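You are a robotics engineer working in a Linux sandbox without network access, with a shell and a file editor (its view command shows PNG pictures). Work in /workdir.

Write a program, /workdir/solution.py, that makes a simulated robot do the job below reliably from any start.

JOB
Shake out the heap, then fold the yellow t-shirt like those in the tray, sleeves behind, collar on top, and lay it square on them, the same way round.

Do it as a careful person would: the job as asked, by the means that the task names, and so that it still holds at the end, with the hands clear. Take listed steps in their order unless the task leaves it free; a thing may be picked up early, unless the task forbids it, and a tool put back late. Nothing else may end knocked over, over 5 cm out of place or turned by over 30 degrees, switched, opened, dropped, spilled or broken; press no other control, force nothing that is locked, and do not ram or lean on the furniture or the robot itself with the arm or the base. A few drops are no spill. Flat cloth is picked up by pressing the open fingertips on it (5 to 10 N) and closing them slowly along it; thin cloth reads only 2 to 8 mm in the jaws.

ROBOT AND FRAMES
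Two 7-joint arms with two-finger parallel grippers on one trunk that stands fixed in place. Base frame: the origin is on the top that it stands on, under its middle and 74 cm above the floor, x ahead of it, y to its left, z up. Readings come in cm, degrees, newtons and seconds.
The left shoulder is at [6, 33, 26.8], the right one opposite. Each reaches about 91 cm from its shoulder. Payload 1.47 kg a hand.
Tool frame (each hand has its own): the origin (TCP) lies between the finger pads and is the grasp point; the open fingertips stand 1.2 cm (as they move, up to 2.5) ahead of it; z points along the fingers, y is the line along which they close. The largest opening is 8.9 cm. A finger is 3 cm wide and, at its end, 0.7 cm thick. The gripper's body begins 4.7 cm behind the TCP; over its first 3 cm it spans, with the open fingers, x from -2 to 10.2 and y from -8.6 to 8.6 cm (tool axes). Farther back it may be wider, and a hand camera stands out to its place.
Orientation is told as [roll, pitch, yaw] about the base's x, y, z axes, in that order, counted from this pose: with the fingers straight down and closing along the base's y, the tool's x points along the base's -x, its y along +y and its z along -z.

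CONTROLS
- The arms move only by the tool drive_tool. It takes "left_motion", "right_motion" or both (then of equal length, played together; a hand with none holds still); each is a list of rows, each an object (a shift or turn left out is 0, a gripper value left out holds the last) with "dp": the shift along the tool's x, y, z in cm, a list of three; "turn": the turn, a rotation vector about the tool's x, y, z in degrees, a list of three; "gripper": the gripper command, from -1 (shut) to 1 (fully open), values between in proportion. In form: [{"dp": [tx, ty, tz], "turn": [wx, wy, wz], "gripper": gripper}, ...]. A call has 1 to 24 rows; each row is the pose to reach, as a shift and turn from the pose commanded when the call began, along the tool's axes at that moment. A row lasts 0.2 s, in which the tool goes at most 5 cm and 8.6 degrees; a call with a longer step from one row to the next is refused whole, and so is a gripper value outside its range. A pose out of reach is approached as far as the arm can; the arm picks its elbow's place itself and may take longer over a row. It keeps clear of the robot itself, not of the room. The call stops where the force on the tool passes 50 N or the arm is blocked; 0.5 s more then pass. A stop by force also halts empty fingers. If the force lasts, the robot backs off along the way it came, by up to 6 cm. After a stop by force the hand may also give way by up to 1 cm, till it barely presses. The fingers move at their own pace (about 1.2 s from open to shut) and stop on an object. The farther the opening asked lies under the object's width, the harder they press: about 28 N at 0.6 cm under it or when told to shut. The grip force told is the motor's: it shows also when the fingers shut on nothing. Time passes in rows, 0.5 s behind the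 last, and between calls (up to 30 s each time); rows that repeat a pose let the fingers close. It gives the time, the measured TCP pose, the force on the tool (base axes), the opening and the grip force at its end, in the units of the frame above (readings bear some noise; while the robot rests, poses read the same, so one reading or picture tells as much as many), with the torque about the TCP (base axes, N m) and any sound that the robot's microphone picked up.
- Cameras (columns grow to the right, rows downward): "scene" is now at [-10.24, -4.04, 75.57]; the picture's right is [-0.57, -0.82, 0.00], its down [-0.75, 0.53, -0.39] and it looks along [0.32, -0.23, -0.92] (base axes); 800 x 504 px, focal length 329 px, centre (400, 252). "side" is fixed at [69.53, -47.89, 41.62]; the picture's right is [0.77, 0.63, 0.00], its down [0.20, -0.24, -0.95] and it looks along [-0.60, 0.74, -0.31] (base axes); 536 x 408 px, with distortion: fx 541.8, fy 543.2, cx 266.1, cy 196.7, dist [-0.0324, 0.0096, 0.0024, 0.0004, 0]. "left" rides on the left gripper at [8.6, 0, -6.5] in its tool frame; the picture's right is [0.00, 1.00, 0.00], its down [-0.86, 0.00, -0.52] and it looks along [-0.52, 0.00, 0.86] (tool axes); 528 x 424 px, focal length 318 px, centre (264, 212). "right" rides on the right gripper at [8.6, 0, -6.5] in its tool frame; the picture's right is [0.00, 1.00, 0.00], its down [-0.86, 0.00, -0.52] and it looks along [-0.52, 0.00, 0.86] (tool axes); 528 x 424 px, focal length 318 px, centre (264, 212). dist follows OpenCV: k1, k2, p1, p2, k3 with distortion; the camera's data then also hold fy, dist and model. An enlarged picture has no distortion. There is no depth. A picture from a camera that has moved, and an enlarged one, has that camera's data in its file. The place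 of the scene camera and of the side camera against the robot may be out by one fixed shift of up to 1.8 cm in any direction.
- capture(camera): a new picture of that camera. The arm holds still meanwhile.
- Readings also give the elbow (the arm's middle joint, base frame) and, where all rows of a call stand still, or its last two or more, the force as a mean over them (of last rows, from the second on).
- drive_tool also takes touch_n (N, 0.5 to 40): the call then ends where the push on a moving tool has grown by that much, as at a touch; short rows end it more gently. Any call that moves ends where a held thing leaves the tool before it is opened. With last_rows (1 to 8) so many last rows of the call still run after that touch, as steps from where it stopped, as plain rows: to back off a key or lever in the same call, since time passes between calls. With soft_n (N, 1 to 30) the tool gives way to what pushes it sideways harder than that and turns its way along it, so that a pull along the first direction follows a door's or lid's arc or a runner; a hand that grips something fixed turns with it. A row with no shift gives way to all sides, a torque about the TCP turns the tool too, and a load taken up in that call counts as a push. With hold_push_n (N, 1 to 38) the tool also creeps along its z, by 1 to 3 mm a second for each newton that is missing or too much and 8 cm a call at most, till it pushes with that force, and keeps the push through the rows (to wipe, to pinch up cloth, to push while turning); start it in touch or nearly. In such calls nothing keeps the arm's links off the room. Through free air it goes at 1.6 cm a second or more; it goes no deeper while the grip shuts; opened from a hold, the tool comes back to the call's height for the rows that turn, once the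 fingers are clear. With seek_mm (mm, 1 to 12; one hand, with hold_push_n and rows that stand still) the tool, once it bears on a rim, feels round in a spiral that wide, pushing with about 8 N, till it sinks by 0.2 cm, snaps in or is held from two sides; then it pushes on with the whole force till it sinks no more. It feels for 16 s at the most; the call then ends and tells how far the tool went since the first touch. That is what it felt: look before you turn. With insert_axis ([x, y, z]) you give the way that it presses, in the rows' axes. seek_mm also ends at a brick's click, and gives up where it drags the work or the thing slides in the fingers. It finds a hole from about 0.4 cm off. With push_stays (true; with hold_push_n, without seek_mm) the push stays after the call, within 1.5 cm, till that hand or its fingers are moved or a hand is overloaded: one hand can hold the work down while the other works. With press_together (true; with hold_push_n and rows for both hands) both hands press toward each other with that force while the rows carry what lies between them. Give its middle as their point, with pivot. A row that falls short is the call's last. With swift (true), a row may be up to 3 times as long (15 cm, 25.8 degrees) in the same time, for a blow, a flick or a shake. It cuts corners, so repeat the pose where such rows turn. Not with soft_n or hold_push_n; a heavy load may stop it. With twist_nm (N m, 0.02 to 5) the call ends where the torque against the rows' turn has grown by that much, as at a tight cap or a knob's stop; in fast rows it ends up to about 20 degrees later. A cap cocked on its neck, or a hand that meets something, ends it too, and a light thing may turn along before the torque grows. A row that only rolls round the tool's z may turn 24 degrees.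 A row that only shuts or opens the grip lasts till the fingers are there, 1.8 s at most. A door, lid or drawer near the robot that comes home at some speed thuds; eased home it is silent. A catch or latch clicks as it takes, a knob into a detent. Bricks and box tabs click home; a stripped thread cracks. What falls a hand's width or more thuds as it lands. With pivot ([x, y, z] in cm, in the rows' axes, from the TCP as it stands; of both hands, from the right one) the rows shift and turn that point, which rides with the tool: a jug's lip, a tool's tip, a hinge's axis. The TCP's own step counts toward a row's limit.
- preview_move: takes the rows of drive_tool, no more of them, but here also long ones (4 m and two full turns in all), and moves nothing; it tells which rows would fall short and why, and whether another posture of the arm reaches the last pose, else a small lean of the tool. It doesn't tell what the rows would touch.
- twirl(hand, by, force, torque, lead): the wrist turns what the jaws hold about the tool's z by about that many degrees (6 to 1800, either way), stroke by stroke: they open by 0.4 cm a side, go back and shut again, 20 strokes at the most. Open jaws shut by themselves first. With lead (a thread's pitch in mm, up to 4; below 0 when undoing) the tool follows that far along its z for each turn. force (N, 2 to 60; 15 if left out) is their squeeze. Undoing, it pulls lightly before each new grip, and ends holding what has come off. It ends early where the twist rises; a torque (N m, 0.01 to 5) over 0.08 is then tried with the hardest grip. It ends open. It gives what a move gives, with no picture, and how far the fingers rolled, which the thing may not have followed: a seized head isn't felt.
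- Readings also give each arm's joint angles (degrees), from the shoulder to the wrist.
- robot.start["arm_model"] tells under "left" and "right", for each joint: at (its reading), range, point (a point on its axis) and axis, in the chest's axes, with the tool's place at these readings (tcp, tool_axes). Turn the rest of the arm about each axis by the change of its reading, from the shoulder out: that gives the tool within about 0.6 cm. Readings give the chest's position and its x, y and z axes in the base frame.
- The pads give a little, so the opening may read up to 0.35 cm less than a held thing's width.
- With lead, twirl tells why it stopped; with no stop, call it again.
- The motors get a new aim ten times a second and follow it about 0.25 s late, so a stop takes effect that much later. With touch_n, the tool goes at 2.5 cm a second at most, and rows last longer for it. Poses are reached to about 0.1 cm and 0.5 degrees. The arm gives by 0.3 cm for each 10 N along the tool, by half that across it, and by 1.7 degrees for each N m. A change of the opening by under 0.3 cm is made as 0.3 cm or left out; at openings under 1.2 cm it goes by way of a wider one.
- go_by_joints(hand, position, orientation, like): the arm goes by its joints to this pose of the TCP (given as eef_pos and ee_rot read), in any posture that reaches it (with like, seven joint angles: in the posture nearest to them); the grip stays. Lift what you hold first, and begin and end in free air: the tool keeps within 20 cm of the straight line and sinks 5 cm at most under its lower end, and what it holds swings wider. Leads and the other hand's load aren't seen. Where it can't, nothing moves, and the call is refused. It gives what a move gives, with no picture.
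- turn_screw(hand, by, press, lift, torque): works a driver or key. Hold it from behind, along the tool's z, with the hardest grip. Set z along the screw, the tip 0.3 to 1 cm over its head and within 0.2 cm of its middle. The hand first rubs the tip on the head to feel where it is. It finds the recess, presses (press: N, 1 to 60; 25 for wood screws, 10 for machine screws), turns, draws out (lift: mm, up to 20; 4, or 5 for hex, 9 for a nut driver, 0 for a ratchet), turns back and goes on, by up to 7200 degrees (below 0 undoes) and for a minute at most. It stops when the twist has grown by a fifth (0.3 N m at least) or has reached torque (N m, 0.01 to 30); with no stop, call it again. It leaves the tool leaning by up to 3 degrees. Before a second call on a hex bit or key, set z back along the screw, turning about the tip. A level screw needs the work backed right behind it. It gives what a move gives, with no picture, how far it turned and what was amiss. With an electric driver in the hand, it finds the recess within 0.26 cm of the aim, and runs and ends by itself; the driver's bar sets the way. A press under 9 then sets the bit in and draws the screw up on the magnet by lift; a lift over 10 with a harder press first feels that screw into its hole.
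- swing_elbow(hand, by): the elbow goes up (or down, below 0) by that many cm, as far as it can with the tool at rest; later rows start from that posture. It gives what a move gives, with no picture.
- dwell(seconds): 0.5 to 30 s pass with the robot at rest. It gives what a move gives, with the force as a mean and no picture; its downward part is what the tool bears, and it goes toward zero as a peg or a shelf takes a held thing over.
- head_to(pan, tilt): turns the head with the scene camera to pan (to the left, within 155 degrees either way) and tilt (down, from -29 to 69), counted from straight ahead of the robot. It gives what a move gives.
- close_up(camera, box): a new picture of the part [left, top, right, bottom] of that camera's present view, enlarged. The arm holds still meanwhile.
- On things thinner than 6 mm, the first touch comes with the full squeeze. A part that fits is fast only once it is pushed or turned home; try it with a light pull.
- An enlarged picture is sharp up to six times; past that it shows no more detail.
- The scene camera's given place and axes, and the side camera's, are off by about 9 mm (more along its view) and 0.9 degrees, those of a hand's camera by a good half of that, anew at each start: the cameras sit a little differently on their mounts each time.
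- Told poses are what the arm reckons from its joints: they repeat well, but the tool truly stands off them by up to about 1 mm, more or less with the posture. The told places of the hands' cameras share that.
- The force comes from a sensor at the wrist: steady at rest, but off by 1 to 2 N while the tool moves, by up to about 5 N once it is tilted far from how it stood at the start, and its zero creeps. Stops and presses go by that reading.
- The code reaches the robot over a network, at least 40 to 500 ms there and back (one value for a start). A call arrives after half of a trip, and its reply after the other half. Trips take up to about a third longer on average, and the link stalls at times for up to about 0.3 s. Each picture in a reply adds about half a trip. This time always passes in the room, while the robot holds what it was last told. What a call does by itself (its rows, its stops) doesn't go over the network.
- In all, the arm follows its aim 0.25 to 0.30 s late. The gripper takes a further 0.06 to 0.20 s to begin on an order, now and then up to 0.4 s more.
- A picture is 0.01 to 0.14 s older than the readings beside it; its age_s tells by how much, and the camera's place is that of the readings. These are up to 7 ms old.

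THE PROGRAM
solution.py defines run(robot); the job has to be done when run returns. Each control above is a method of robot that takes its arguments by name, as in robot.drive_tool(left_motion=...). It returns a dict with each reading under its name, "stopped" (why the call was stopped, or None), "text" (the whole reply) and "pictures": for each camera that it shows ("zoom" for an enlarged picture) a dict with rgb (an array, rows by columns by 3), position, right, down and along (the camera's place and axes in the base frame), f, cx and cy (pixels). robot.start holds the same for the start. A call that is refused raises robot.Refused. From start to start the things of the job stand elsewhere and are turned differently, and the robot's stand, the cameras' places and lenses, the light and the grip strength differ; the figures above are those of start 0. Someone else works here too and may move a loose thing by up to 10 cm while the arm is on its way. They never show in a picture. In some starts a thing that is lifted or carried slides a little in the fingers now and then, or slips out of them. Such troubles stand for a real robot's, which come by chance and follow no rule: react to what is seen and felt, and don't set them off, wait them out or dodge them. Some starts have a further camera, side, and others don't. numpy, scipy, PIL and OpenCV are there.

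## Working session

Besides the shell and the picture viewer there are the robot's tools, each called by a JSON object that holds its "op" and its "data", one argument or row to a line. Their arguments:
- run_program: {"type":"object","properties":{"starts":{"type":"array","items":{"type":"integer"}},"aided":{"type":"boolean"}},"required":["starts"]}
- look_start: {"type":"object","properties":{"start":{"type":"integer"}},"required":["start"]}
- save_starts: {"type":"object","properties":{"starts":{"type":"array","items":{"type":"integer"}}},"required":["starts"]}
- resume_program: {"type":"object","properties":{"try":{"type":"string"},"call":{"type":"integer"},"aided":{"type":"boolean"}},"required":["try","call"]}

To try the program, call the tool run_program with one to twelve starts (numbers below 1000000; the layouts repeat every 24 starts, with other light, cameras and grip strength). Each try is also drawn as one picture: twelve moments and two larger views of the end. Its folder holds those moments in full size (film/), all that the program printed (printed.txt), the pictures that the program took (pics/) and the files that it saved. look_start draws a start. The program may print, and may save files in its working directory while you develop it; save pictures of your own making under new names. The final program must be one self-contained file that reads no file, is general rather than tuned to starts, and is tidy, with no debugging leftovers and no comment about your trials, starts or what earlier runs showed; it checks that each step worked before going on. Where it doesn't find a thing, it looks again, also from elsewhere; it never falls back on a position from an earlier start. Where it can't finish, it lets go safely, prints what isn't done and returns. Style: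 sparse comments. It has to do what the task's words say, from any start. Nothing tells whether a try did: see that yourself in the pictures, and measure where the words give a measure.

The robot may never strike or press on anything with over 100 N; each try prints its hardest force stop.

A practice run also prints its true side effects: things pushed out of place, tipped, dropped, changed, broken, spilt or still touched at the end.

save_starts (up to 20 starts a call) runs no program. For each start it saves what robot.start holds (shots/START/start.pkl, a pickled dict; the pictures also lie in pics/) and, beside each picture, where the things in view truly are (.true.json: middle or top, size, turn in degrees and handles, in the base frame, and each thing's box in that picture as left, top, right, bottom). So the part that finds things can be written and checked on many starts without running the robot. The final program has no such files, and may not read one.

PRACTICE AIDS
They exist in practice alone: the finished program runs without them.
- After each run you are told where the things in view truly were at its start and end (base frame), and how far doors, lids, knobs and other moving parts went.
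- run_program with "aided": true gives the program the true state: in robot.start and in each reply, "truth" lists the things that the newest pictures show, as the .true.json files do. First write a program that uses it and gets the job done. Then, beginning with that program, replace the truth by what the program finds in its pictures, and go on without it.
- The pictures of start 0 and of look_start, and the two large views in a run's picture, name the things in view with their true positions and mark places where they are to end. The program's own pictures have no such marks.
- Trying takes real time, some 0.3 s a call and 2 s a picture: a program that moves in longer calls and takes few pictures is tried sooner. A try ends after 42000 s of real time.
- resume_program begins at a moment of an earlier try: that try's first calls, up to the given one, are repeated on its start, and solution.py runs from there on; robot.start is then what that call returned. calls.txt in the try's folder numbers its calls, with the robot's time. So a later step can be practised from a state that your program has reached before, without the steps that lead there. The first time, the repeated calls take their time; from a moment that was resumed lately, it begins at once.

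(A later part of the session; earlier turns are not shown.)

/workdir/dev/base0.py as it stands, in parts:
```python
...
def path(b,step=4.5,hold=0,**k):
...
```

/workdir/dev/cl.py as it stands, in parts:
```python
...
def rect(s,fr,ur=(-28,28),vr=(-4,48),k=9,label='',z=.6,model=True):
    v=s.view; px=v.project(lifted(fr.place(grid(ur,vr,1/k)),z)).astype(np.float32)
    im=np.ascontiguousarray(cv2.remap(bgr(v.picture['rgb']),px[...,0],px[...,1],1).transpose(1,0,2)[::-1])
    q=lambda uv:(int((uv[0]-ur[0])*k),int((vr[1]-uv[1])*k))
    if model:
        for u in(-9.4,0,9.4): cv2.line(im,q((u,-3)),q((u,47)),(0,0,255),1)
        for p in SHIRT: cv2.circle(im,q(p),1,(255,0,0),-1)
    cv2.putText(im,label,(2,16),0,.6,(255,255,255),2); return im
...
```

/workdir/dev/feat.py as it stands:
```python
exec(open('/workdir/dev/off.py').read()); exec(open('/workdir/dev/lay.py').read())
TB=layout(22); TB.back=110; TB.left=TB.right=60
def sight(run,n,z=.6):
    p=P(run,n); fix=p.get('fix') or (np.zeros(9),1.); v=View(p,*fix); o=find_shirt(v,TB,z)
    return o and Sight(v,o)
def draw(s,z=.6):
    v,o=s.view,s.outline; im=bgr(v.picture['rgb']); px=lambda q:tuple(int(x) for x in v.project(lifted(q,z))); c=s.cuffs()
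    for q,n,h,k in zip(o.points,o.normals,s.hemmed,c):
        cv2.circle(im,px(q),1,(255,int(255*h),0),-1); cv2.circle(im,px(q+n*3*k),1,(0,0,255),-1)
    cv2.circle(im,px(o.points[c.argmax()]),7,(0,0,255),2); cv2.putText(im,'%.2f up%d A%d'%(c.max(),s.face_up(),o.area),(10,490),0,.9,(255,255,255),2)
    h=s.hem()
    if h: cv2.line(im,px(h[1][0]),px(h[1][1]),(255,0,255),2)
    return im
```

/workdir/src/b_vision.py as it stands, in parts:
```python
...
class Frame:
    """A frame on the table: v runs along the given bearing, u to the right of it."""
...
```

{"op": "run_program", "data": {
  "starts": [480,481,482,484,485,487,488,493,497,499,502,503],
  "aided": true
}}

```text
start 480: the program ran to its end; ended at 304 s after 208 calls; force stops 0; side effects: none; picture: runs/050_start480/film.png
truly, at the start (base frame, cm): yellow t-shirt middle [9.1, -15.7, 3.2], its own corners (two of the hem, then the upper outer ends) [[9.5, -23.6, 0.1], [8.6, -16.4, 0.1], [18.9, -10.8, 0.1], [1.4, -21.2, 0.1]], the middle of its top edge [11.3, -7.3, 0.5], 20% lying open
truly, at the end (base frame, cm): yellow t-shirt middle [-30.9, -21.8, 6.0], its own corners (two of the hem, then the upper outer ends) [[-33.0, -12.6, 5.1], [-25.9, -15.5, 5.0], [-24.8, -19.9, 6.3], [-28.5, -22.0, 5.6]], the middle of its top edge [-27.2, -9.8, 4.6], 27% lying open; folded blue t-shirt middle [-31.6, -21.0, 1.5], turned -21.0 degrees; clothes tray middle [-31.4, -21.0, 1.3], turned -110.0 degrees

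start 481: the program ran to its end; ended at 310 s after 208 calls; force stops 0; side effects: none; picture: runs/050_start481/film.png
truly, at the start (base frame, cm): yellow t-shirt middle [14.1, -15.7, 3.2], its own corners (two of the hem, then the upper outer ends) [[14.5, -23.6, 0.1], [13.6, -16.4, 0.1], [23.9, -10.8, 0.1], [6.4, -21.2, 0.1]], the middle of its top edge [16.3, -7.3, 0.5], 20% lying open
truly, at the end (base frame, cm): yellow t-shirt middle [-20.7, -25.1, 6.0], its own corners (two of the hem, then the upper outer ends) [[-24.6, -16.6, 5.4], [-19.6, -16.0, 5.2], [-17.3, -20.0, 6.0], [-18.3, -24.3, 5.9]], the middle of its top edge [-23.2, -13.6, 4.8], 26% lying open; folded green t-shirt middle [-21.3, -22.2, 3.6], turned 9.0 degrees; folded blue t-shirt middle [-22.2, -22.2, 1.5], turned 6.0 degrees; clothes tray middle [-21.5, -22.5, 1.3], turned -82.0 degrees

start 482: the program ran to its end; ended at 332 s after 204 calls; force stops 0; side effects: none; picture: runs/050_start482/film.png
truly, at the start (base frame, cm): yellow t-shirt middle [14.1, -15.7, 3.2], its own corners (two of the hem, then the upper outer ends) [[14.5, -23.6, 0.1], [13.6, -16.4, 0.1], [23.9, -10.8, 0.1], [6.4, -21.2, 0.1]], the middle of its top edge [16.3, -7.3, 0.5], 20% lying open
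truly, at the end (base frame, cm): yellow t-shirt middle [-23.6, -23.4, 6.1], its own corners (two of the hem, then the upper outer ends) [[-31.2, -18.9, 5.0], [-24.6, -16.1, 5.0], [-21.4, -19.2, 5.9], [-22.1, -20.2, 5.9]], the middle of its top edge [-30.2, -12.5, 4.8], 27% lying open; folded green t-shirt middle [-24.1, -21.2, 3.6], turned 25.0 degrees; folded blue t-shirt middle [-24.2, -21.6, 1.5], turned 22.0 degrees; clothes tray middle [-24.3, -21.6, 1.3], turned -66.0 degrees

start 484: the program ran to its end; ended at 391 s after 274 calls; force stops 0; side effects: none; picture: runs/050_start484/film.png
truly, at the start (base frame, cm): yellow t-shirt middle [14.1, -15.7, 3.2], its own corners (two of the hem, then the upper outer ends) [[14.5, -23.6, 0.1], [13.6, -16.4, 0.1], [23.9, -10.8, 0.1], [6.4, -21.2, 0.1]], the middle of its top edge [16.3, -7.3, 0.5], 20% lying open
truly, at the end (base frame, cm): yellow t-shirt middle [-22.9, -18.9, 6.1], its own corners (two of the hem, then the upper outer ends) [[-31.4, -12.4, 4.9], [-24.5, -11.0, 5.3], [-21.1, -13.6, 5.6], [-20.6, -16.2, 5.8]], the middle of its top edge [-28.4, -8.4, 4.8], 26% lying open; folded green t-shirt middle [-23.9, -16.8, 3.6], turned 24.0 degrees; folded blue t-shirt middle [-24.1, -17.1, 1.5], turned 22.0 degrees; clothes tray middle [-24.1, -17.2, 1.3], turned -67.0 degrees

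start 485: the program ran to its end; ended at 347 s after 207 calls; force stops 0; side effects: none; picture: runs/050_start485/film.png
truly, at the start (base frame, cm): yellow t-shirt middle [14.1, -15.7, 3.2], its own corners (two of the hem, then the upper outer ends) [[14.5, -23.6, 0.1], [13.6, -16.4, 0.1], [23.9, -10.8, 0.1], [6.4, -21.2, 0.1]], the middle of its top edge [16.3, -7.3, 0.5], 20% lying open
truly, at the end (base frame, cm): yellow t-shirt middle [-25.7, -25.7, 6.1], its own corners (two of the hem, then the upper outer ends) [[-31.5, -17.9, 5.1], [-23.5, -16.2, 5.4], [-22.2, -20.5, 5.7], [-28.7, -23.8, 5.4]], the middle of its top edge [-26.5, -15.3, 4.9], 25% lying open; folded green t-shirt middle [-25.6, -23.4, 3.6], turned 5.0 degrees; folded blue t-shirt middle [-26.2, -23.4, 1.5], turned 3.0 degrees; clothes tray middle [-25.9, -23.7, 1.3], turned -86.0 degrees

start 487: the program ran to its end; ended at 323 s after 207 calls; force stops 0; side effects: none; picture: runs/050_start487/film.png
truly, at the start (base frame, cm): yellow t-shirt middle [14.1, -15.7, 3.2], its own corners (two of the hem, then the upper outer ends) [[14.5, -23.6, 0.1], [13.6, -16.4, 0.1], [23.9, -10.8, 0.1], [6.4, -21.2, 0.1]], the middle of its top edge [16.3, -7.3, 0.5], 20% lying open
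truly, at the end (base frame, cm): yellow t-shirt middle [-28.4, -24.0, 6.0], its own corners (two of the hem, then the upper outer ends) [[-31.3, -14.7, 5.3], [-23.1, -15.1, 5.5], [-26.0, -21.6, 5.7], [-31.4, -21.2, 5.6]], the middle of its top edge [-27.7, -12.3, 4.8], 27% lying open; folded green t-shirt middle [-28.1, -21.4, 3.6], turned -5.0 degrees; folded blue t-shirt middle [-28.0, -21.5, 1.5], turned -8.0 degrees; clothes tray middle [-28.5, -21.6, 1.3], turned -97.0 degrees

start 488: the program ran to its end; ended at 323 s after 228 calls; force stops 0; side effects: none; picture: runs/050_start488/film.png
truly, at the start (base frame, cm): yellow t-shirt middle [14.1, -15.7, 3.2], its own corners (two of the hem, then the upper outer ends) [[14.5, -23.6, 0.1], [13.6, -16.4, 0.1], [23.9, -10.8, 0.1], [6.4, -21.2, 0.1]], the middle of its top edge [16.3, -7.3, 0.5], 20% lying open
truly, at the end (base frame, cm): yellow t-shirt middle [-19.1, -24.2, 6.1], its own corners (two of the hem, then the upper outer ends) [[-23.8, -15.7, 4.8], [-16.3, -17.0, 5.9], [-18.9, -23.8, 7.4], [-16.3, -21.6, 5.6]], the middle of its top edge [-19.4, -11.6, 4.8], 26% lying open; folded green t-shirt middle [-19.6, -21.9, 3.6], turned 3.0 degrees; folded blue t-shirt middle [-20.1, -21.9, 1.5], turned 1.0 degrees; clothes tray middle [-19.9, -22.2, 1.3], turned -88.0 degrees

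start 493: the program ran to its end; ended at 296 s after 203 calls; force stops 0; side effects: none; picture: runs/050_start493/film.png
truly, at the start (base frame, cm): yellow t-shirt middle [14.1, -15.7, 3.2], its own corners (two of the hem, then the upper outer ends) [[14.5, -23.6, 0.1], [13.6, -16.4, 0.1], [23.9, -10.8, 0.1], [6.4, -21.2, 0.1]], the middle of its top edge [16.3, -7.3, 0.5], 20% lying open
truly, at the end (base frame, cm): yellow t-shirt middle [-23.8, -21.0, 5.9], its own corners (two of the hem, then the upper outer ends) [[-31.6, -14.2, 5.1], [-24.0, -10.9, 5.1], [-22.3, -17.3, 5.6], [-26.4, -20.4, 5.2]], the middle of its top edge [-28.2, -11.0, 4.9], 26% lying open; folded green t-shirt middle [-24.4, -18.6, 3.6], turned 20.0 degrees; folded blue t-shirt middle [-24.9, -18.8, 1.5], turned 18.0 degrees; clothes tray middle [-24.6, -18.9, 1.3], turned -71.0 degrees

start 497: the program ran to its end; ended at 375 s after 207 calls; force stops 0; side effects: none; picture: runs/050_start497/film.png
truly, at the start (base frame, cm): yellow t-shirt middle [14.1, -15.7, 3.2], its own corners (two of the hem, then the upper outer ends) [[14.5, -23.6, 0.1], [13.6, -16.4, 0.1], [23.9, -10.8, 0.1], [6.4, -21.2, 0.1]], the middle of its top edge [16.3, -7.3, 0.5], 20% lying open
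truly, at the end (base frame, cm): yellow t-shirt middle [-23.2, -20.6, 6.0], its own corners (two of the hem, then the upper outer ends) [[-35.9, -18.2, 5.1], [-22.5, -12.6, 5.2], [-19.4, -15.5, 7.0], [-24.9, -19.2, 5.6]], the middle of its top edge [-28.8, -9.2, 4.7], 29% lying open; folded green t-shirt middle [-24.0, -19.7, 3.6], turned 27.0 degrees; folded blue t-shirt middle [-23.9, -20.1, 1.5], turned 25.0 degrees; clothes tray middle [-24.2, -20.1, 1.3], turned -64.0 degrees

start 499: the program ran to its end; ended at 334 s after 207 calls; force stops 0; side effects: none; picture: runs/050_start499/film.png
truly, at the start (base frame, cm): yellow t-shirt middle [19.1, -15.7, 3.2], its own corners (two of the hem, then the upper outer ends) [[19.5, -23.6, 0.1], [18.6, -16.4, 0.1], [28.9, -10.8, 0.1], [11.4, -21.2, 0.1]], the middle of its top edge [21.3, -7.3, 0.5], 20% lying open
truly, at the end (base frame, cm): yellow t-shirt middle [-22.3, -18.3, 6.1], its own corners (two of the hem, then the upper outer ends) [[-31.1, -13.3, 4.8], [-22.1, -9.2, 5.0], [-20.9, -14.3, 7.0], [-23.0, -14.2, 5.7]], the middle of its top edge [-25.1, -7.5, 4.8], 27% lying open; folded green t-shirt middle [-22.9, -16.7, 3.6], turned 19.0 degrees; folded blue t-shirt middle [-23.4, -16.9, 1.5], turned 17.0 degrees; clothes tray middle [-23.1, -17.1, 1.3], turned -72.0 degrees

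start 502: the program ran to its end; ended at 448 s after 250 calls; force stops 0; side effects: none; picture: runs/050_start502/film.png
truly, at the start (base frame, cm): yellow t-shirt middle [59.1, -20.7, 3.2], its own corners (two of the hem, then the upper outer ends) [[59.5, -28.6, 0.1], [58.6, -21.4, 0.1], [68.9, -15.8, 0.1], [51.4, -26.2, 0.1]], the middle of its top edge [61.3, -12.3, 0.5], 20% lying open; folded green t-shirt middle [31.4, -22.1, 3.6], turned 14.0 degrees; folded blue t-shirt middle [30.5, -22.2, 1.5], turned 11.0 degrees; clothes tray middle [31.2, -22.4, 1.3], turned -78.0 degrees
truly, at the end (base frame, cm): yellow t-shirt middle [31.8, -23.3, 6.1], its own corners (two of the hem, then the upper outer ends) [[26.8, -16.0, 5.5], [32.9, -14.1, 5.5], [30.3, -19.0, 6.4], [25.7, -29.1, 5.7]], the middle of its top edge [29.4, -11.5, 4.8], 26% lying open; folded green t-shirt middle [31.4, -22.1, 3.6], turned 14.0 degrees; folded blue t-shirt middle [30.5, -22.2, 1.5], turned 11.0 degrees; clothes tray middle [31.2, -22.4, 1.3], turned -78.0 degrees

start 503: the program ran to its end; ended at 325 s after 206 calls; force stops 0; side effects: none; picture: runs/050_start503/film.png
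truly, at the start (base frame, cm): yellow t-shirt middle [14.1, -15.7, 3.2], its own corners (two of the hem, then the upper outer ends) [[14.5, -23.6, 0.1], [13.6, -16.4, 0.1], [23.9, -10.8, 0.1], [6.4, -21.2, 0.1]], the middle of its top edge [16.3, -7.3, 0.5], 20% lying open
truly, at the end (base frame, cm): yellow t-shirt middle [-28.0, -20.9, 5.9], its own corners (two of the hem, then the upper outer ends) [[-39.4, -16.1, 5.3], [-29.9, -12.8, 5.2], [-26.9, -18.5, 6.1], [-26.9, -17.3, 5.5]], the middle of its top edge [-33.3, -10.9, 4.8], 28% lying open; folded green t-shirt middle [-28.8, -19.2, 3.6], turned 27.0 degrees; folded blue t-shirt middle [-28.7, -19.6, 1.5], turned 24.0 degrees; clothes tray middle [-28.9, -19.6, 1.3], turned -65.0 degrees
```

```bash
cd /workdir && for d in runs/050*; do echo "$(basename $d) $(head -1 $d/log.txt | cut -d'}' -f2) | $(grep -h '^edges\|^collar' $d/log.txt | cut -c1-100 | tr '\n' ' ') $(grep -h '^packet' $d/log.txt | tail -1 | awk '{printf "jut %.1f", $NF}')"; grep -h "^Trying\|^Starting\|^Letting\|^corner\|blocked\|Traceback\|^The shirt" $d/log.txt | cut -c1-170; done; cat > dev/s3.py <<'X'
# strip, packet and end views of a dev run
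exec(open('/workdir/dev/cl.py').read())
def nums(l): return [float(x) for x in re.findall(r'-?\d+\.?\d*(?:e-?\d+)?',l)]
rows=[[],[],[],[]]
for d in sorted(glob.glob('/workdir/runs/'+sys.argv[1]+'*'))[eval('slice(%s)'%(sys.argv[2] if len(sys.argv)>2 else 'None'))]:
    r=os.path.basename(d); L=[];K=E=None; lab=open(d+'/log.txt').readline().split('}')[-1].strip()
    for l in open(d+'/log.txt'):
        if l[0]=='#': n=int(l.split()[0][1:])
        if l.startswith('fit '): x=nums(l); L.append((n,Frame(x[:2],x[2])))
        if l.startswith('stack end'): K=KK
        if l.startswith('packet '): KK=n
        if l.startswith('pile '): x=nums(l); PF=Frame(x[:2],x[2])
        if l.startswith('edges'): E=n
    k=6.5
    for i,(n,F) in enumerate([L[-3],L[-1],(K or L[-1][0],L[-1][1])]):
        rows[i].append(rect(sight(r,n),F,(-12,13),(-2,46) if i<2 else (16,46),k,r[9:]+' '+lab,model=False))
    rows[3].append(rect(sight(r,E,6.4),PF,(-12.5,12.5),(-15,15),k,'',6.2,False) if E else rows[2][-1]*0)
cv2.imwrite('/workdir/view/a.jpg',np.vstack([np.hstack(x) for x in rows]))
X
python3 dev/s3.py 050
```

```text
050_start480  10 35 | edges [-0.8 -0.6 -0.1  1.1] 0.6509991885834268 [18.  23.3] 0.9067558810873577 collar 0.25  jut 0.3
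The shirt is folded and lies on the pile.
050_start481  13 35 | edges [-0.4  0.7 -0.9 -1.2] 0.7412443160615254 [17.5 22.3] 0.8967929251593705 collar 0.25  jut 0.7
The shirt is folded and lies on the pile.
050_start482  10 30 | edges [ 0.5  0.8 -1.4  0.5] 7.803667426921592 [17.6 23.5] 0.8746911030710861 collar 0.25  jut 1.0
The shirt is folded and lies on the pile.
050_start484  13 30 | edges [-0.4  0.8 -0.7  0. ] -1.818333333790136 [18.  23.7] 0.8282515465679186 collar 0.5  jut 1.3
Trying again: the cloth is not in the fingers.
corner 1 9.70563653648446 3.3418545168763716 ['left']
The shirt is folded and lies on the pile.
050_start485  10 35 | edges [-0.2  0.5 -1.1 -2. ] 2.4394657044904733 [17.8 20.9] 0.8869482676888727 collar 0.75  jut 0.8
The shirt is folded and lies on the pile.
050_start487  13 35 | edges [-0.2  0.9  0.1 -0.7] 0.38501344320744124 [18.9 23.1] 0.8598287296417615 collar 0.25  jut 0.3
The shirt is folded and lies on the pile.
050_start488  10 30 | edges [-0.7  0.8  0.1 -0.1] -3.589012866420447 [18.3 23.8] 0.8492590541961703 collar 0.5  jut 1.1
The shirt is folded and lies on the pile.
050_start493  13 30 | edges [-0.2  0.5 -0.6 -1.4] 3.336311645291673 [17.9 21.7] 0.8953790352095994 collar 2.25  jut 0.5
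The shirt is folded and lies on the pile.
050_start497  10 35 | edges [ 1.   0.1 -0.5  1.1] 4.673676640773607 [19.4 24.2] 0.8436384686479598 collar 1.5  jut 0.6
The shirt is folded and lies on the pile.
050_start499  13 35 | edges [ 0.7  0.2 -0.4 -0.6] 1.8198222072001187 [19.1 22.7] 0.8764302521373561 collar 1.75  jut 0.6
The shirt is folded and lies on the pile.
050_start502  13 30 | edges [-0.4 -0.4  0.2 -0. ] -0.5664675044949519 [18.6 22.7] 0.8442983282190613 collar 0.25  jut 1.2
The shirt is folded and lies on the pile.
050_start503  10 30 | edges [ 1.3  0.  -0.3 -0.5] 1.1927252675976803 [20.  22.1] 0.8540843689890323 collar 1.25  jut 1.2
The shirt is folded and lies on the pile.
```

View /workdir/view/a.jpg

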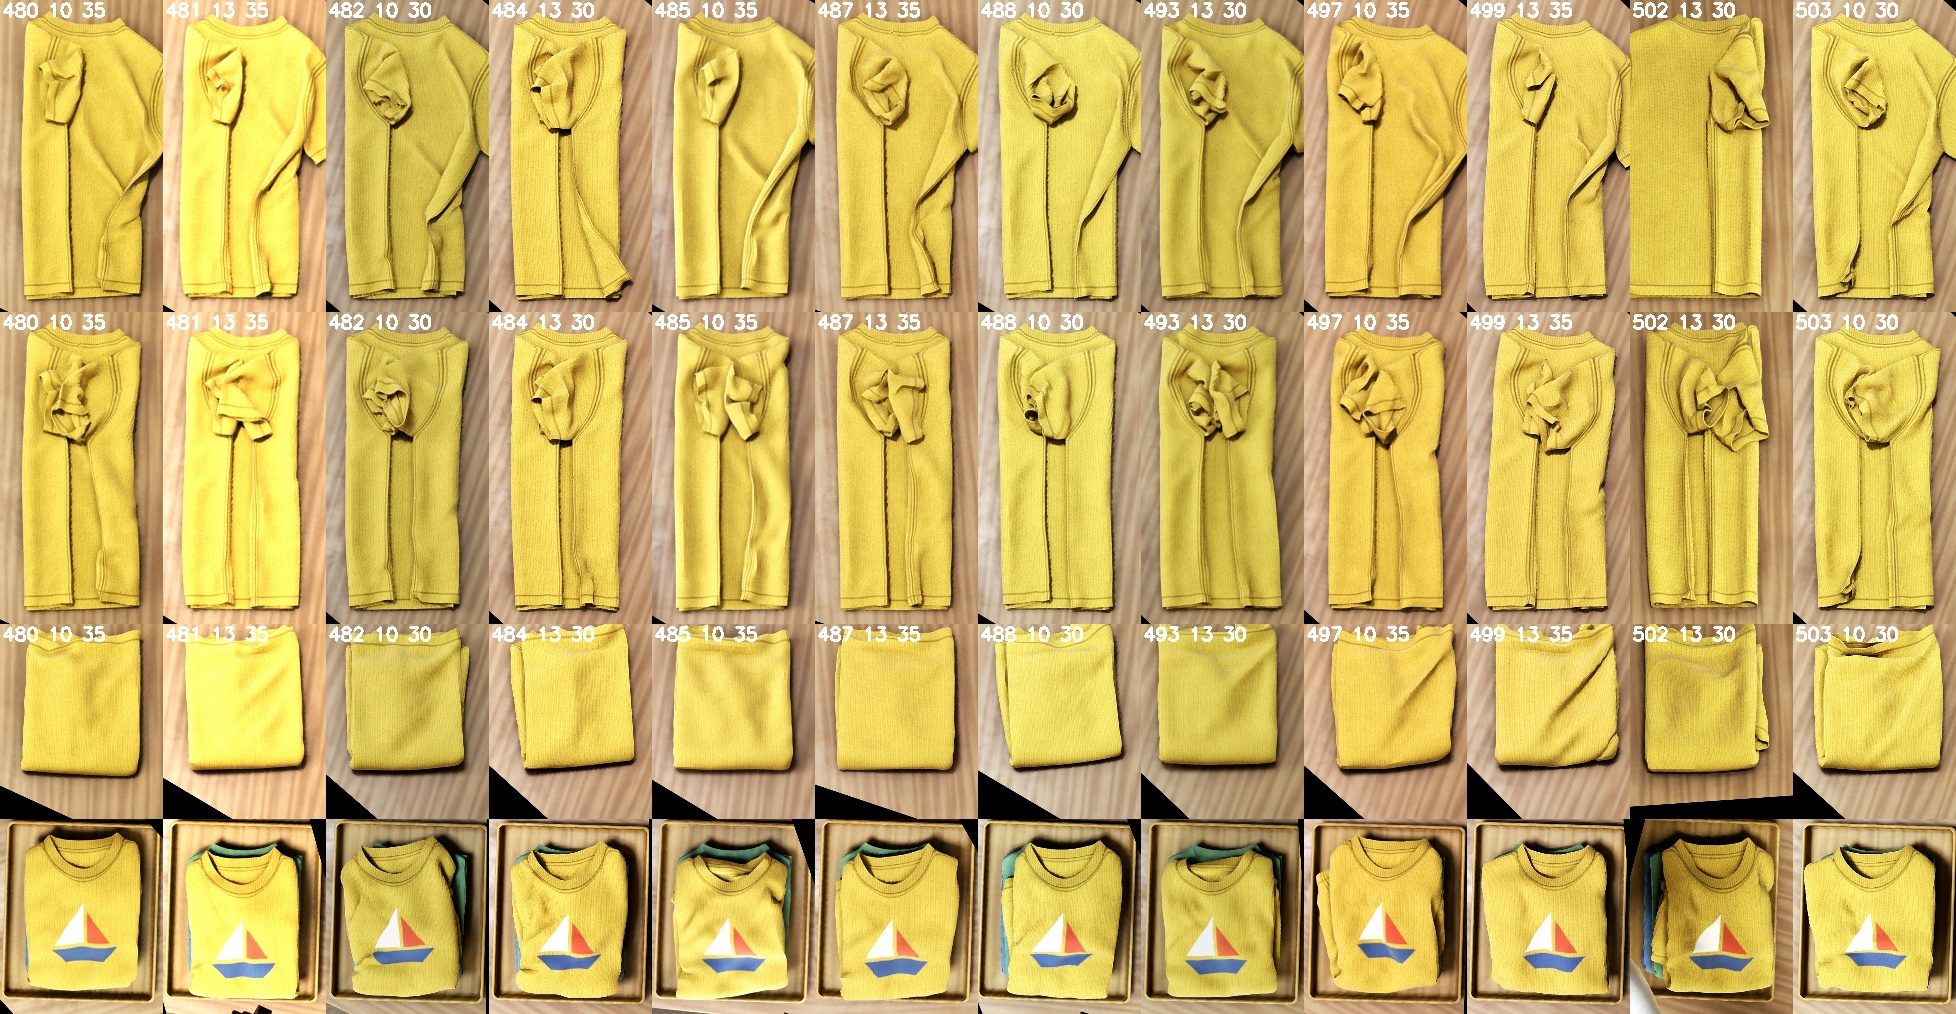

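```bash
cd /workdir; wc -l src/*; cat src/d_job.py
```

```text
  416 src/a_motion.py
  435 src/b_vision.py
  285 src/c_moves.py
  458 src/d_job.py
 1594 total
AIMS = [(0, 62), (155, 69), (-155, 69), (75, 66), (-75, 66)]
ROUNDS = 5
HALF_FOLD, ROUNDED_EDGES = 39.0, 1.0
HEM_ZONE, SLEEVE_ZONE = (0, 8), (24, 44)
HEM_CORNER, WAIST, DROOP = 3.5, 12, 35


def aims_at(xy):
    """The head's aims, the likeliest for this place first."""
    return sorted(AIMS[:3], key=lambda aim: abs(wrap(aim[0] - bearing(xy)))) + AIMS[3:]


class Job:
    """Each stage looks at the shirt, then either finds its goal reached or makes one move toward it."""

    def __init__(self, robot):
        self.arms = Arms(robot)
        self.head, self.hands = Head(self.arms), Handler(self.arms)
        self.behind, self.sighted = False, set()
        self.table = self.ground = self.spreading = self.folding = self.shirt = None
        self.shaken, self.missed, self.watchful = False, [], True
        globals()["FIX"] = lambda: (self.head.correction, self.head.gains)  # DEV

    def face(self, behind, hands=HANDS):
        """Takes the hands to the front or the back, where the camera is first matched to the fingertips."""
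        self.arms.park(behind, hands)
        if behind in self.sighted:
            return
        self.sighted.add(behind)
        for x, y in ((-30, 15), (-50, 9)) if behind else ((34, 26), (52, 9)):
            goals = {hand: pose((x, y * SIDE[hand]), 14, azimuth(hand, (x, y * SIDE[hand])), (0, 35 * SIDE[hand]))
                     for hand in hands}
            self.arms.follow(self.arms.route({hand: swing(hand, self.arms.tip(hand), goal, 3)
                                              for hand, goal in goals.items()}).stages[0], 6.0)
            self.head.look(*aims_at((x, y))[0])
            for hand in hands:
                self.head.sight_fingertips(hand)
        print("calib", np.round(self.head.correction, 3).tolist(), len(self.head.sightings), np.abs(self.head.misses(self.head.correction)).max())  # DEV
        self.arms.park(behind, hands)

    def find_pile(self, near):
        for aim in aims_at(near):
            rough = find_pile(self.head.look(*aim), PILE_TOP)
            if rough and self.head.shows(rough.outline.points):
                pile = find_pile(self.head.zoom(lifted(rough.outline.points, PILE_TOP), 6), PILE_TOP)
                if pile:
                    pile.size += ROUNDED_EDGES
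                    print("pile", pile.frame.origin, pile.frame.angle, pile.size)  # DEV
                    return pile
        raise GiveUp("the pile in the tray was not found")

    def survey(self):
        self.arms.park(False)
        self.head.look()
        self.head.balance_white()
        front = self.head.wide
        near = self.find_pile((1, 0)).frame.origin
        self.behind = bool(near[0] < 5)
        self.face(self.behind)
        self.table = Table(self.head.view(front), self.head.look(*AIMS[1]) if self.behind else None)
        self.plan(near)
        return True

    def plan(self, near):
        self.table.pile = self.find_pile(near)
        self.ground = Ground(self.table, self.behind)
        self.spreading, self.folding = self.ground.folding_places()
        print("table", self.table.front, self.table.back, self.table.left, self.table.right, "place", self.folding.origin, self.folding.angle)  # DEV

    def follow_tray(self):
        """Plans anew round the tray; if it stands where it stood, its colour is no guide in this light."""
        before = self.table.pile.frame.origin
        self.arms.park(self.behind)
        with contextlib.suppress(GiveUp):
            self.plan(before)
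        self.watchful = length(self.table.pile.frame.origin - before) > 1

    def see(self, z=0.6, near=None):
        for aim in aims_at(self.spreading.origin if near is None else near):
            rough = find_shirt(self.head.look(*aim), self.table, z)
            if rough and self.head.shows(rough.points):
                view = self.head.zoom(lifted(rough.points, z), 4)
                print("SEE")  # DEV
                return Sight(view, find_shirt(view, self.table, z) or rough)
        raise GiveUp("the yellow shirt was not found on the table")

    def take(self, sight, *moves, margin=-4):
        def confirm():
            view = self.head.look(*self.head.aim)
            if self.watchful and self.table.pile_has_moved(view):
                raise TrayMoved("the tray has been moved")
            if sight.has_moved(view, self.table):
                raise Setback("the shirt has been moved")
        free = [move for move in moves if all(map(self.table.admits, move.grips.values()))]
        return self.hands.take(free, margin, confirm)

    def best_cuff(self, sight, hand, weights=1.0):
        """The score and grip of the edge that is most like a cuff, among those that suit the hand."""
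        points = sight.outline.points
        fingers = points + np.multiply.outer((-2.5, 2.5), sight.outline.outward(1.5))
        open_ground = (self.table.clear(fingers).min(0) > 2) & (self.table.inside(points) > 1)
        radius = length(points - SHOULDER[hand][:2])
        in_reach = np.interp(radius, (16, 23, 69, 80), (0.01, 1, 1, 0.01))
        scores = (sight.cuffs() + 0.01) * weights * open_ground * in_reach
        for point in self.missed:
            scores *= np.interp(length(points - point), (4, 6), (0.4, 1))
        if not open_ground.any():
            raise Spoilt("no edge of the shirt lies free")
        print("cuff", hand, scores.max(), sight.edge(scores.argmax()))  # DEV
        return scores.max(), Grip(*sight.edge(scores.argmax()))

    def draw_out(self, sight):
        """Lifts the shirt by a cuff and lays it out on the working side; gives the hand, which keeps its hold."""
        lead, other = self.ground.sides
        hand = other if self.best_cuff(sight, other)[0] > 1.3 * self.best_cuff(sight, lead)[0] else lead
        if (sight.outline.centre[0] < -3) != self.behind:
            self.face(not self.behind, [hand])
            sight = self.see(near=sight.outline.centre)
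        _, grip = self.best_cuff(sight, hand)
        self.missed.append(grip.point)
        lift, lay = self.take(sight, dragging(hand, grip, self.ground.dragging_line(hand)))
        self.hands.carry(lift, 7.0)
        self.missed.clear()
        self.hands.carry(lay, 5.0)
        return hand

    def stretch_and_shake(self):
        """Shakes the shirt out between both hands and lays it down."""
        def hanger(limit=99.0, slack=0.0):
            points = {hand: self.arms.tip(hand)[XY] for hand in self.ground.sides}
            width = min(length(np.subtract(*points.values())) - slack, limit)
            return Hanger(points, width, 30, self.spreading.moved(35))

        loose = hanger(limit=39)
        self.hands.carry(*self.hands.ways(loose.lift(-17)), 6.0)
        self.hands.carry(*self.hands.ways(hanger().ways([(loose.goal.moved(-17), loose.height, 54)])), touch_n=3.5)
        taut = hanger(slack=2.5)
        print("span", taut.width + 2.5)  # DEV
        shake, lay = self.hands.ways(taut.shake(-17), taut.lay(-1))
        self.hands.carry(shake, 13.0)
        self.hands.carry(lay, 5.0)

    def far_cuff(self, sight, held):
        """Weights for the outline of a trailing shirt: its free cuff is at the far end, on the side of the print."""
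        points, chest = sight.outline.points, sight.chest_print()
        far = length(points - held)
        weights = np.interp(far.max() - far, (2.5, 7, 20), (1, 0.15, 0.01))
        if len(chest) > 1:
            line = Frame(held, bearing(sight.outline.centre - held))
            side = np.clip(line.local(chest.mean(0))[0] / 3, -1, 1)
            weights *= np.interp(side * line.local(points)[:, 0], (-5, -1), (0.2, 1))
        return weights

    def hang_by_cuffs(self, sight):
        """Ends with the hem in view. If a corner of the hem was taken instead, the other cuff comes to lie free."""
        first = self.draw_out(sight)
        second = OTHER[first]
        wipes = {hand: 5 * side * self.spreading.u for hand, side in self.ground.sides.items()}
        sight = self.see()
        _, grip = self.best_cuff(sight, second, self.far_cuff(sight, self.arms.tip(first)[XY]))
        for _ in range(2):
            self.take(sight, Move({second: grip}))
            self.stretch_and_shake()
            held = [self.arms.tip(hand)[XY] for hand in (first, second)]
            self.hands.release({second: wipes[second]}, 3.2)
            self.arms.park(self.behind, [second])
            sight = self.see()
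            distances = [length(sight.outline.points - point) for point in held]
            score, grip = self.best_cuff(sight, second, (distances[0] > 25) & (distances[1] > 12))
            if sight.hem_side() or score < 0.6:
                break
        self.hands.release({first: wipes[first]}, 3.2)

    def hang_by_hem(self, sight, hem, ends):
        """Shakes the shirt out by its hem and lays it face down, or crosswise if the hands have to change over."""
        def move(order, goal, trail=1):
            held = dict(zip(self.ground.sides, order))
            goal = Frame(goal.moved(1.5).origin, goal.angle + 180 * (trail < 0))
            points = {hand: grip.point for hand, grip in held.items()}
            hanger = Hanger(points, length(np.subtract(*points.values())) + 0.6, 42, goal)
            return Move(held, hanger.lift(20 * trail), hanger.shake(20 * trail), hanger.lay(trail))

        def corner(end, side):
            choices = [Grip(sight.edge_near(end - inset * side * hem.u)[0], -hem.v) for inset in (2.4, 4, 6)]
            return max(choices, key=self.table.admits)

        grips = [corner(end, side) for end, side in zip(ends, (-1, 1))]
        grips = grips[::-1] if sight.face_up() else grips
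        goal = self.spreading
        if abs(wrap(between(grips[0].point, grips[1].point).angle - self.ground.angle)) < 110:
            moves = [move(grips, goal)]
        else:
            goal = self.ground.turning_place()
            moves = [move(grips[::-1], goal, trail) for trail in (0.75, -0.75)]
        lift, shake, lay = self.take(sight, *moves)
        self.shirt, self.shaken = None, False
        self.hands.carry(lift, 6.0)
        self.hands.carry(shake, 13.0)
        self.hands.carry(lay)
        self.hands.release({hand: -2.5 * goal.v for hand in HANDS})
        self.shirt, self.shaken = goal, goal is self.spreading

    def lies_flat(self, sight):
        frame = sight.fit(self.shirt, BODY)
        misfit, sleeves = sight.misfit(frame, BODY), [sight.extent(frame, side, *SLEEVE_ZONE) for side in (-1, 1)]
        print("flat", frame.origin, frame.angle, misfit.mean(), misfit.max(), sleeves, sight.face_up())  # DEV
        if misfit.mean() < 1.5:
            self.shirt = frame
        return (misfit.mean() < 0.6 and misfit.max() < 3 and min(sleeves) > 16.5 and not sight.face_up()
                and length(frame.place(BODY) - self.spreading.place(BODY)).max() < 7)

    def shake_out(self):
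        sight = self.see()
        if self.shaken and self.lies_flat(sight):
            return True
        hem = sight.hem(self.shirt)
        print("hem", hem and hem[1].tolist(), sight.face_up())  # DEV
        if hem:
            with contextlib.suppress(OutOfReach):
                return self.hang_by_hem(sight, *hem)
        self.shirt, self.shaken = None, False
        return self.hang_by_cuffs(sight)

    def crease(self):
        return self.table.pile.size[0] / 2 - 0.1

    def follow_shirt(self, sight):
        """Refits the shirt's frame to those of its edges that are not folded in."""
        model = [BODY[np.abs(BODY[:, 0]) < self.crease() - 1]]
        model += [BODY[side * BODY[:, 0] > 15] for side in (-1, 1)
                  if min(sight.extent(self.shirt, side, low, low + 7) for low in (0, 15)) > 14]
        self.shirt = sight.fit(self.shirt, np.vstack(model), 3.0)
        misfit = sight.misfit(self.shirt, model[0])
        print("fit", self.shirt.origin, self.shirt.angle, misfit.mean(), misfit.max(), np.array([[sight.extent(self.shirt, s, *b) for b in ((0, 5), (10, 20), (24, 32), (32, 44))] for s in (-1, 1)]).round(1).tolist())  # DEV
        if misfit.mean() > 1.0:
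            raise Spoilt("the shirt has lost its shape")

    def seam_grip(self, sight, side, v):
        """The grip on the side seam at this height, if it still lies out there."""
        u = sight.extent(self.shirt, side, v - 1, v + 1)
        return Grip(self.shirt.place((side * u, v)), side * self.shirt.u, 1.9) if u > self.crease() + 4 else None

    def sleeve_grip(self, sight, side):
        """The grip on the sleeve, if it still lies out; a seam that is folded in has drawn it toward the hem."""
        u, v = sight.outermost(self.shirt, side, *SLEEVE_ZONE)
        if u < self.crease() + 3:
            return None
        if u > 16.4:
            v = np.clip(v - 2, 31 if self.seam_grip(sight, side, WAIST) else 27.5, 33.5)
        edge, normal = sight.edge_near(self.shirt.place((side * u, v)))
        return Grip(edge, normal + 0.5 * side * self.shirt.u, 1.6)

    def fold_side(self, sight, side, sleeve):
        """Folds with both hands if they reach, else with the nearer one: first the seam, next time the sleeve."""
        def arcs(shirt, points, raised=0.7):
            ways = {}
            for hand, point in points.items():
                u, v = shirt.local(point) * (side, 1)
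                overlap, height = 1.6, 1.9
                if v > SLEEVE_ZONE[0]:
                    (u, v), overlap, height = sleeve_laid_out((u, v), DROOP if len(points) == 1 else 46), -0.4, 2.5
                end = shirt.place((side * (2 * self.crease() - overlap - raised / 10 - u), v))
                ways[hand] = fold_arc(point, end, height, raised)
            return ways

        def move(held):
            if not draw:
                return Move(held, arcs(shirt, {hand: grip.point for hand, grip in held.items()}))
            ways = {hand: drawing(grip.point, draw * side * shirt.u + along * shirt.v) for hand, grip in held.items()}
            ends = {hand: way[-1][XY] for hand, way in ways.items()}
            return Move(held, ways, arcs(shirt.moved(0, side * draw), ends, DRAW_HEIGHT))

        shirt, corner, stages = self.shirt, self.seam_grip(sight, side, HEM_CORNER), None
        draw, along = shirt.local(self.folding.origin) * (side, 1)
        draw, along = min(draw, DRAW + 2) * (draw > 4), np.clip(along + 1.5, -2, 2)
        if corner:
            with contextlib.suppress(OutOfReach):
                stages = self.take(sight, *(move({hand: sleeve, OTHER[hand]: corner}) for hand in HANDS),
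                                   margin=-2 if draw else 1.5)
        if not stages:
            draw, grip = 0, self.seam_grip(sight, side, WAIST) or sleeve
            stages = self.take(sight, *(move({hand: grip}) for hand in HANDS))
        print("side", side, list(stages[0]), draw, shirt.local(self.arms.tip(list(stages[0])[0])[XY]), shirt.local(at_tips(list(stages[-1].values())[0][-1])[XY]))  # DEV
        self.shirt = shirt.moved(0, side * draw)
        self.hands.carry(stages[0])
        if draw:
            trailing_edges = shirt.local(sight.outline.points[::4])
            trailing_edges = trailing_edges[np.abs(side * trailing_edges[:, 0] + 6) < 11]
            self.shirt = self.see().fit(self.shirt, trailing_edges, 3.0)
            print("drawn", shirt.local(self.shirt.origin), self.shirt.angle - shirt.angle)  # DEV
            points = {hand: self.arms.tip(hand)[XY] for hand in HANDS}
            self.hands.carry(*self.hands.ways(arcs(self.shirt, points, DRAW_HEIGHT)))
        self.hands.release({hand: -3.5 * side * shirt.u for hand in stages[0]})

    def fold_corner(self, sight, side):
        """Folds in a corner of the hem that did not follow the sleeve."""
        shirt = self.shirt
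        u, v = sight.outermost(shirt, side, *HEM_ZONE)
        grip = Grip(*sight.edge_near(shirt.place((side * u, v + 2.5))), 1.9)
        grip.opening += 1
        arc = fold_arc(grip.point, shirt.place((side * (2 * self.crease() - 16), 3.2)), 1.9,
                       turn=wrap(bearing(side * shirt.u) - bearing(grip.normal)))
        ways, = self.take(sight, *(Move({hand: grip}, {hand: arc}) for hand in HANDS))
        print("corner", side, u, v, list(ways))  # DEV
        self.hands.carry(ways)
        self.hands.release({hand: -3.5 * side * shirt.u for hand in ways})

    def fold_sides(self):
        sight = self.see()
        self.follow_shirt(sight)
        first = int(np.sign(self.spreading.local(self.folding.origin)[0]))
        for side in (first, -first):
            sleeve = self.sleeve_grip(sight, side)
            if sleeve:
                return self.fold_side(sight, side, sleeve)
            waist = sight.extent(self.shirt, side, 15, 22)
            if sight.extent(self.shirt, side, *HEM_ZONE) > min(waist, self.crease()) + 1.2:
                return self.fold_corner(sight, side)
        return True

    def fold_in_half(self):
        sight = self.see(1.2)
        if Packet(sight.outline, self.shirt.angle).is_like(self.table.pile):
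            return True
        self.follow_shirt(sight)
        shirt, grips = self.shirt, {}
        for hand, side in self.ground.sides.items():
            edge = sight.extent(shirt, side, 1, 6)
            grips[hand] = Grip(shirt.place((side * np.clip(6.2, edge - 2.6, edge - 1.5), 0)), -shirt.v, 2.6, 8)
        shoulders = [side * sight.extent(shirt, side, 30, 42) for side in (-1, 1)]
        apart = length(np.subtract(*(grip.point for grip in grips.values())))
        apart = np.clip(np.ptp(shoulders) - 5.2, apart - 1.5, apart)
        goal = shirt.moved(2.6 + HALF_FOLD, np.mean(shoulders))
        arcs = {hand: fold_arc(grips[hand].point, goal.place((side * apart / 2, 0)), 3)
                for hand, side in self.ground.sides.items()}
        self.hands.carry(*self.take(sight, Move(grips, arcs)))
        self.hands.release({hand: 2.5 * shirt.v for hand in grips})

    def stack(self):
        """Takes the packet at its fold and lays it over onto the pile, which brings the collar on top."""
        pile = self.table.pile = self.find_pile(self.table.pile.frame.origin)
        sight = self.see(1.2)
        packet = Packet(sight.outline, self.shirt.angle)
        if not packet.is_like(pile):
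            raise Spoilt("the folded shirt has come apart")
        fold = packet.frame.moved(-packet.size[1] / 2)
        grips = {hand: Grip(fold.place((side * (sight.extent(fold, side, 1, 6) - 2.4), 0)), -fold.v, 4, 8, 0.9)
                 for hand, side in self.ground.sides.items()}
        points = {hand: grip.point for hand, grip in grips.items()}
        goal = Frame(pile.frame.place((0, 4.1 - pile.size[1] / 2)), pile.frame.angle + 180)
        hanger = Hanger(points, length(np.subtract(*points.values())), 20.5, goal)
        peel, lay = self.take(sight, Move(grips, hanger.peel(-hanger.drop), hanger.lay(-1, PILE_TOP + 2.1)))
        lay = {hand: [unwound(at, pile.frame.v) for at in way] for hand, way in lay.items()}
        print("stack end", [w[-1] for w in lay.values()])  # DEV
        if min(self.arms.width(hand) for hand in HANDS) < 0.5:
            self.hands.release({hand: -2 * fold.v for hand in HANDS}, 3.2)
            raise Setback("not all layers are in the fingers")
        try:
            self.hands.carry(peel)
            self.hands.carry(lay, 2.5)
            self.hands.release({hand: 3 * goal.v for hand in grips})
        except Setback as setback:
            print(f"Letting go early: {setback}.")
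            self.let_go()
        return True

    def pat_down(self):
        pile = self.table.pile
        self.arms.park(self.behind)
        for place in ((0, 1), (-4.5, -8), (4.5, -8)):
            with contextlib.suppress(OutOfReach):
                self.hands.pat(pile.frame.place(place), pile.frame.angle, PILE_TOP)
        self.arms.park(self.behind)
        return True

    def inspect(self):
        pile = self.table.pile
        laid = self.see(PILE_TOP + 2, pile.frame.origin).on_pile(pile)
        local = pile.frame.local(laid.outline.points)
        edges = np.array([-local.min(0), local.max(0)]) - pile.size / 2
        print("edges", edges.ravel(), laid.frame.angle - pile.frame.angle, laid.size, laid.fill)  # DEV
        skew = abs(wrap(laid.frame.angle - pile.frame.angle))
        print("collar", laid.collar_offset())  # DEV
        if max(np.abs(edges).max(), laid.collar_offset()) > TOLERANCE or skew > 9 or not laid.is_like(pile):
            raise Spoilt("the shirt does not lie square on the pile")
        return True

    def clear_pile(self):
        """Takes the shirt back to the table if it lies on the pile, pinching it well away from the tray's rim."""
        pile = self.table.pile
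        outline = self.see(PILE_TOP + 2, pile.frame.origin).outline
        spots = pile.frame.place(grid((-4, 5), (-6, 7), 2.0).reshape(-1, 2))
        depths = -outline.outside(spots)
        if depths.max() < 1.5:
            return True
        grip = Grip(spots[depths.argmax()] + 2 * pile.frame.v, pile.frame.v, 3.5, 0, PILE_TOP + 1.5)
        lift, lay = self.hands.take([dragging(hand, grip, self.ground.dragging_line(hand)) for hand in HANDS], -4)
        self.hands.carry(lift, 7.0)
        self.hands.carry(lay, 5.0)
        self.hands.release({hand: (0, 0) for hand in lay}, 3.2)

    def let_go(self):
        """Lays down whatever hangs from the hands, then opens and lifts them."""
        hanging = [hand for hand in self.ground.sides if self.hands.holds(hand) and self.arms.tip(hand)[Z] > 10][:1] \
            if self.ground else []
        for hand in sorted(HANDS, key=lambda hand: hand in hanging):
            with contextlib.suppress(Setback):
                if hand in hanging:
                    tip, line = self.arms.tip(hand), self.ground.dragging_line(hand)
                    turn = azimuth(hand, line.place((0, DIAGONAL / 2))) - tip[HEADING]
                    self.arms.park(self.behind, [OTHER[hand]])
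                    for ways in self.hands.ways(*trailing(hand, pose(tip, tip[Z], 0), line, turn)):
                        self.arms.follow(ways, 6.0)
            with contextlib.suppress(Setback):
                if self.hands.holds(hand) or self.arms.tip(hand)[Z] < 10:
                    self.hands.release({hand: (0, 0)})

    def complete(self, stage, moves):
        for _ in range(moves + 1):
            print("STAGE", stage.__name__)  # DEV
            try:
                if stage():
                    return
            except Setback as setback:
                print(f"Trying again: {setback}.")
                self.let_go()
                if isinstance(setback, TrayMoved):
                    self.follow_tray()
            self.arms.park(self.behind)
            checkpoint(self, stage)  # DEV
        raise Spoilt("a step failed again and again")

    def work(self):
        self.complete(self.survey, 2)
        stages = [(self.clear_pile, 3), (self.shake_out, 10), (self.fold_sides, 7), (self.fold_in_half, 3),
                  (self.stack, 3), (self.pat_down, 1), (self.inspect, 0)]
        for first in [1] + [0] * (ROUNDS - 1):
            try:
                for stage, moves in stages[first:]:
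                    if skip(stage): continue  # DEV
                    self.complete(stage, moves)
                return
            except Spoilt as spoilt:
                print(f"Starting over: {spoilt}.")
                restart(self)  # DEV
                self.shaken = False
        raise GiveUp("the shirt would not fold neatly")


def run(robot):
    job = Job(robot)
    try:
        job.work()
        print("The shirt is folded and lies on the pile.")
    except (GiveUp, Spoilt, robot.Refused) as reason:
        job.let_go()
        job.arms.park(job.behind)
        print(f"The shirt is not neatly folded on the pile: {reason}.")
```

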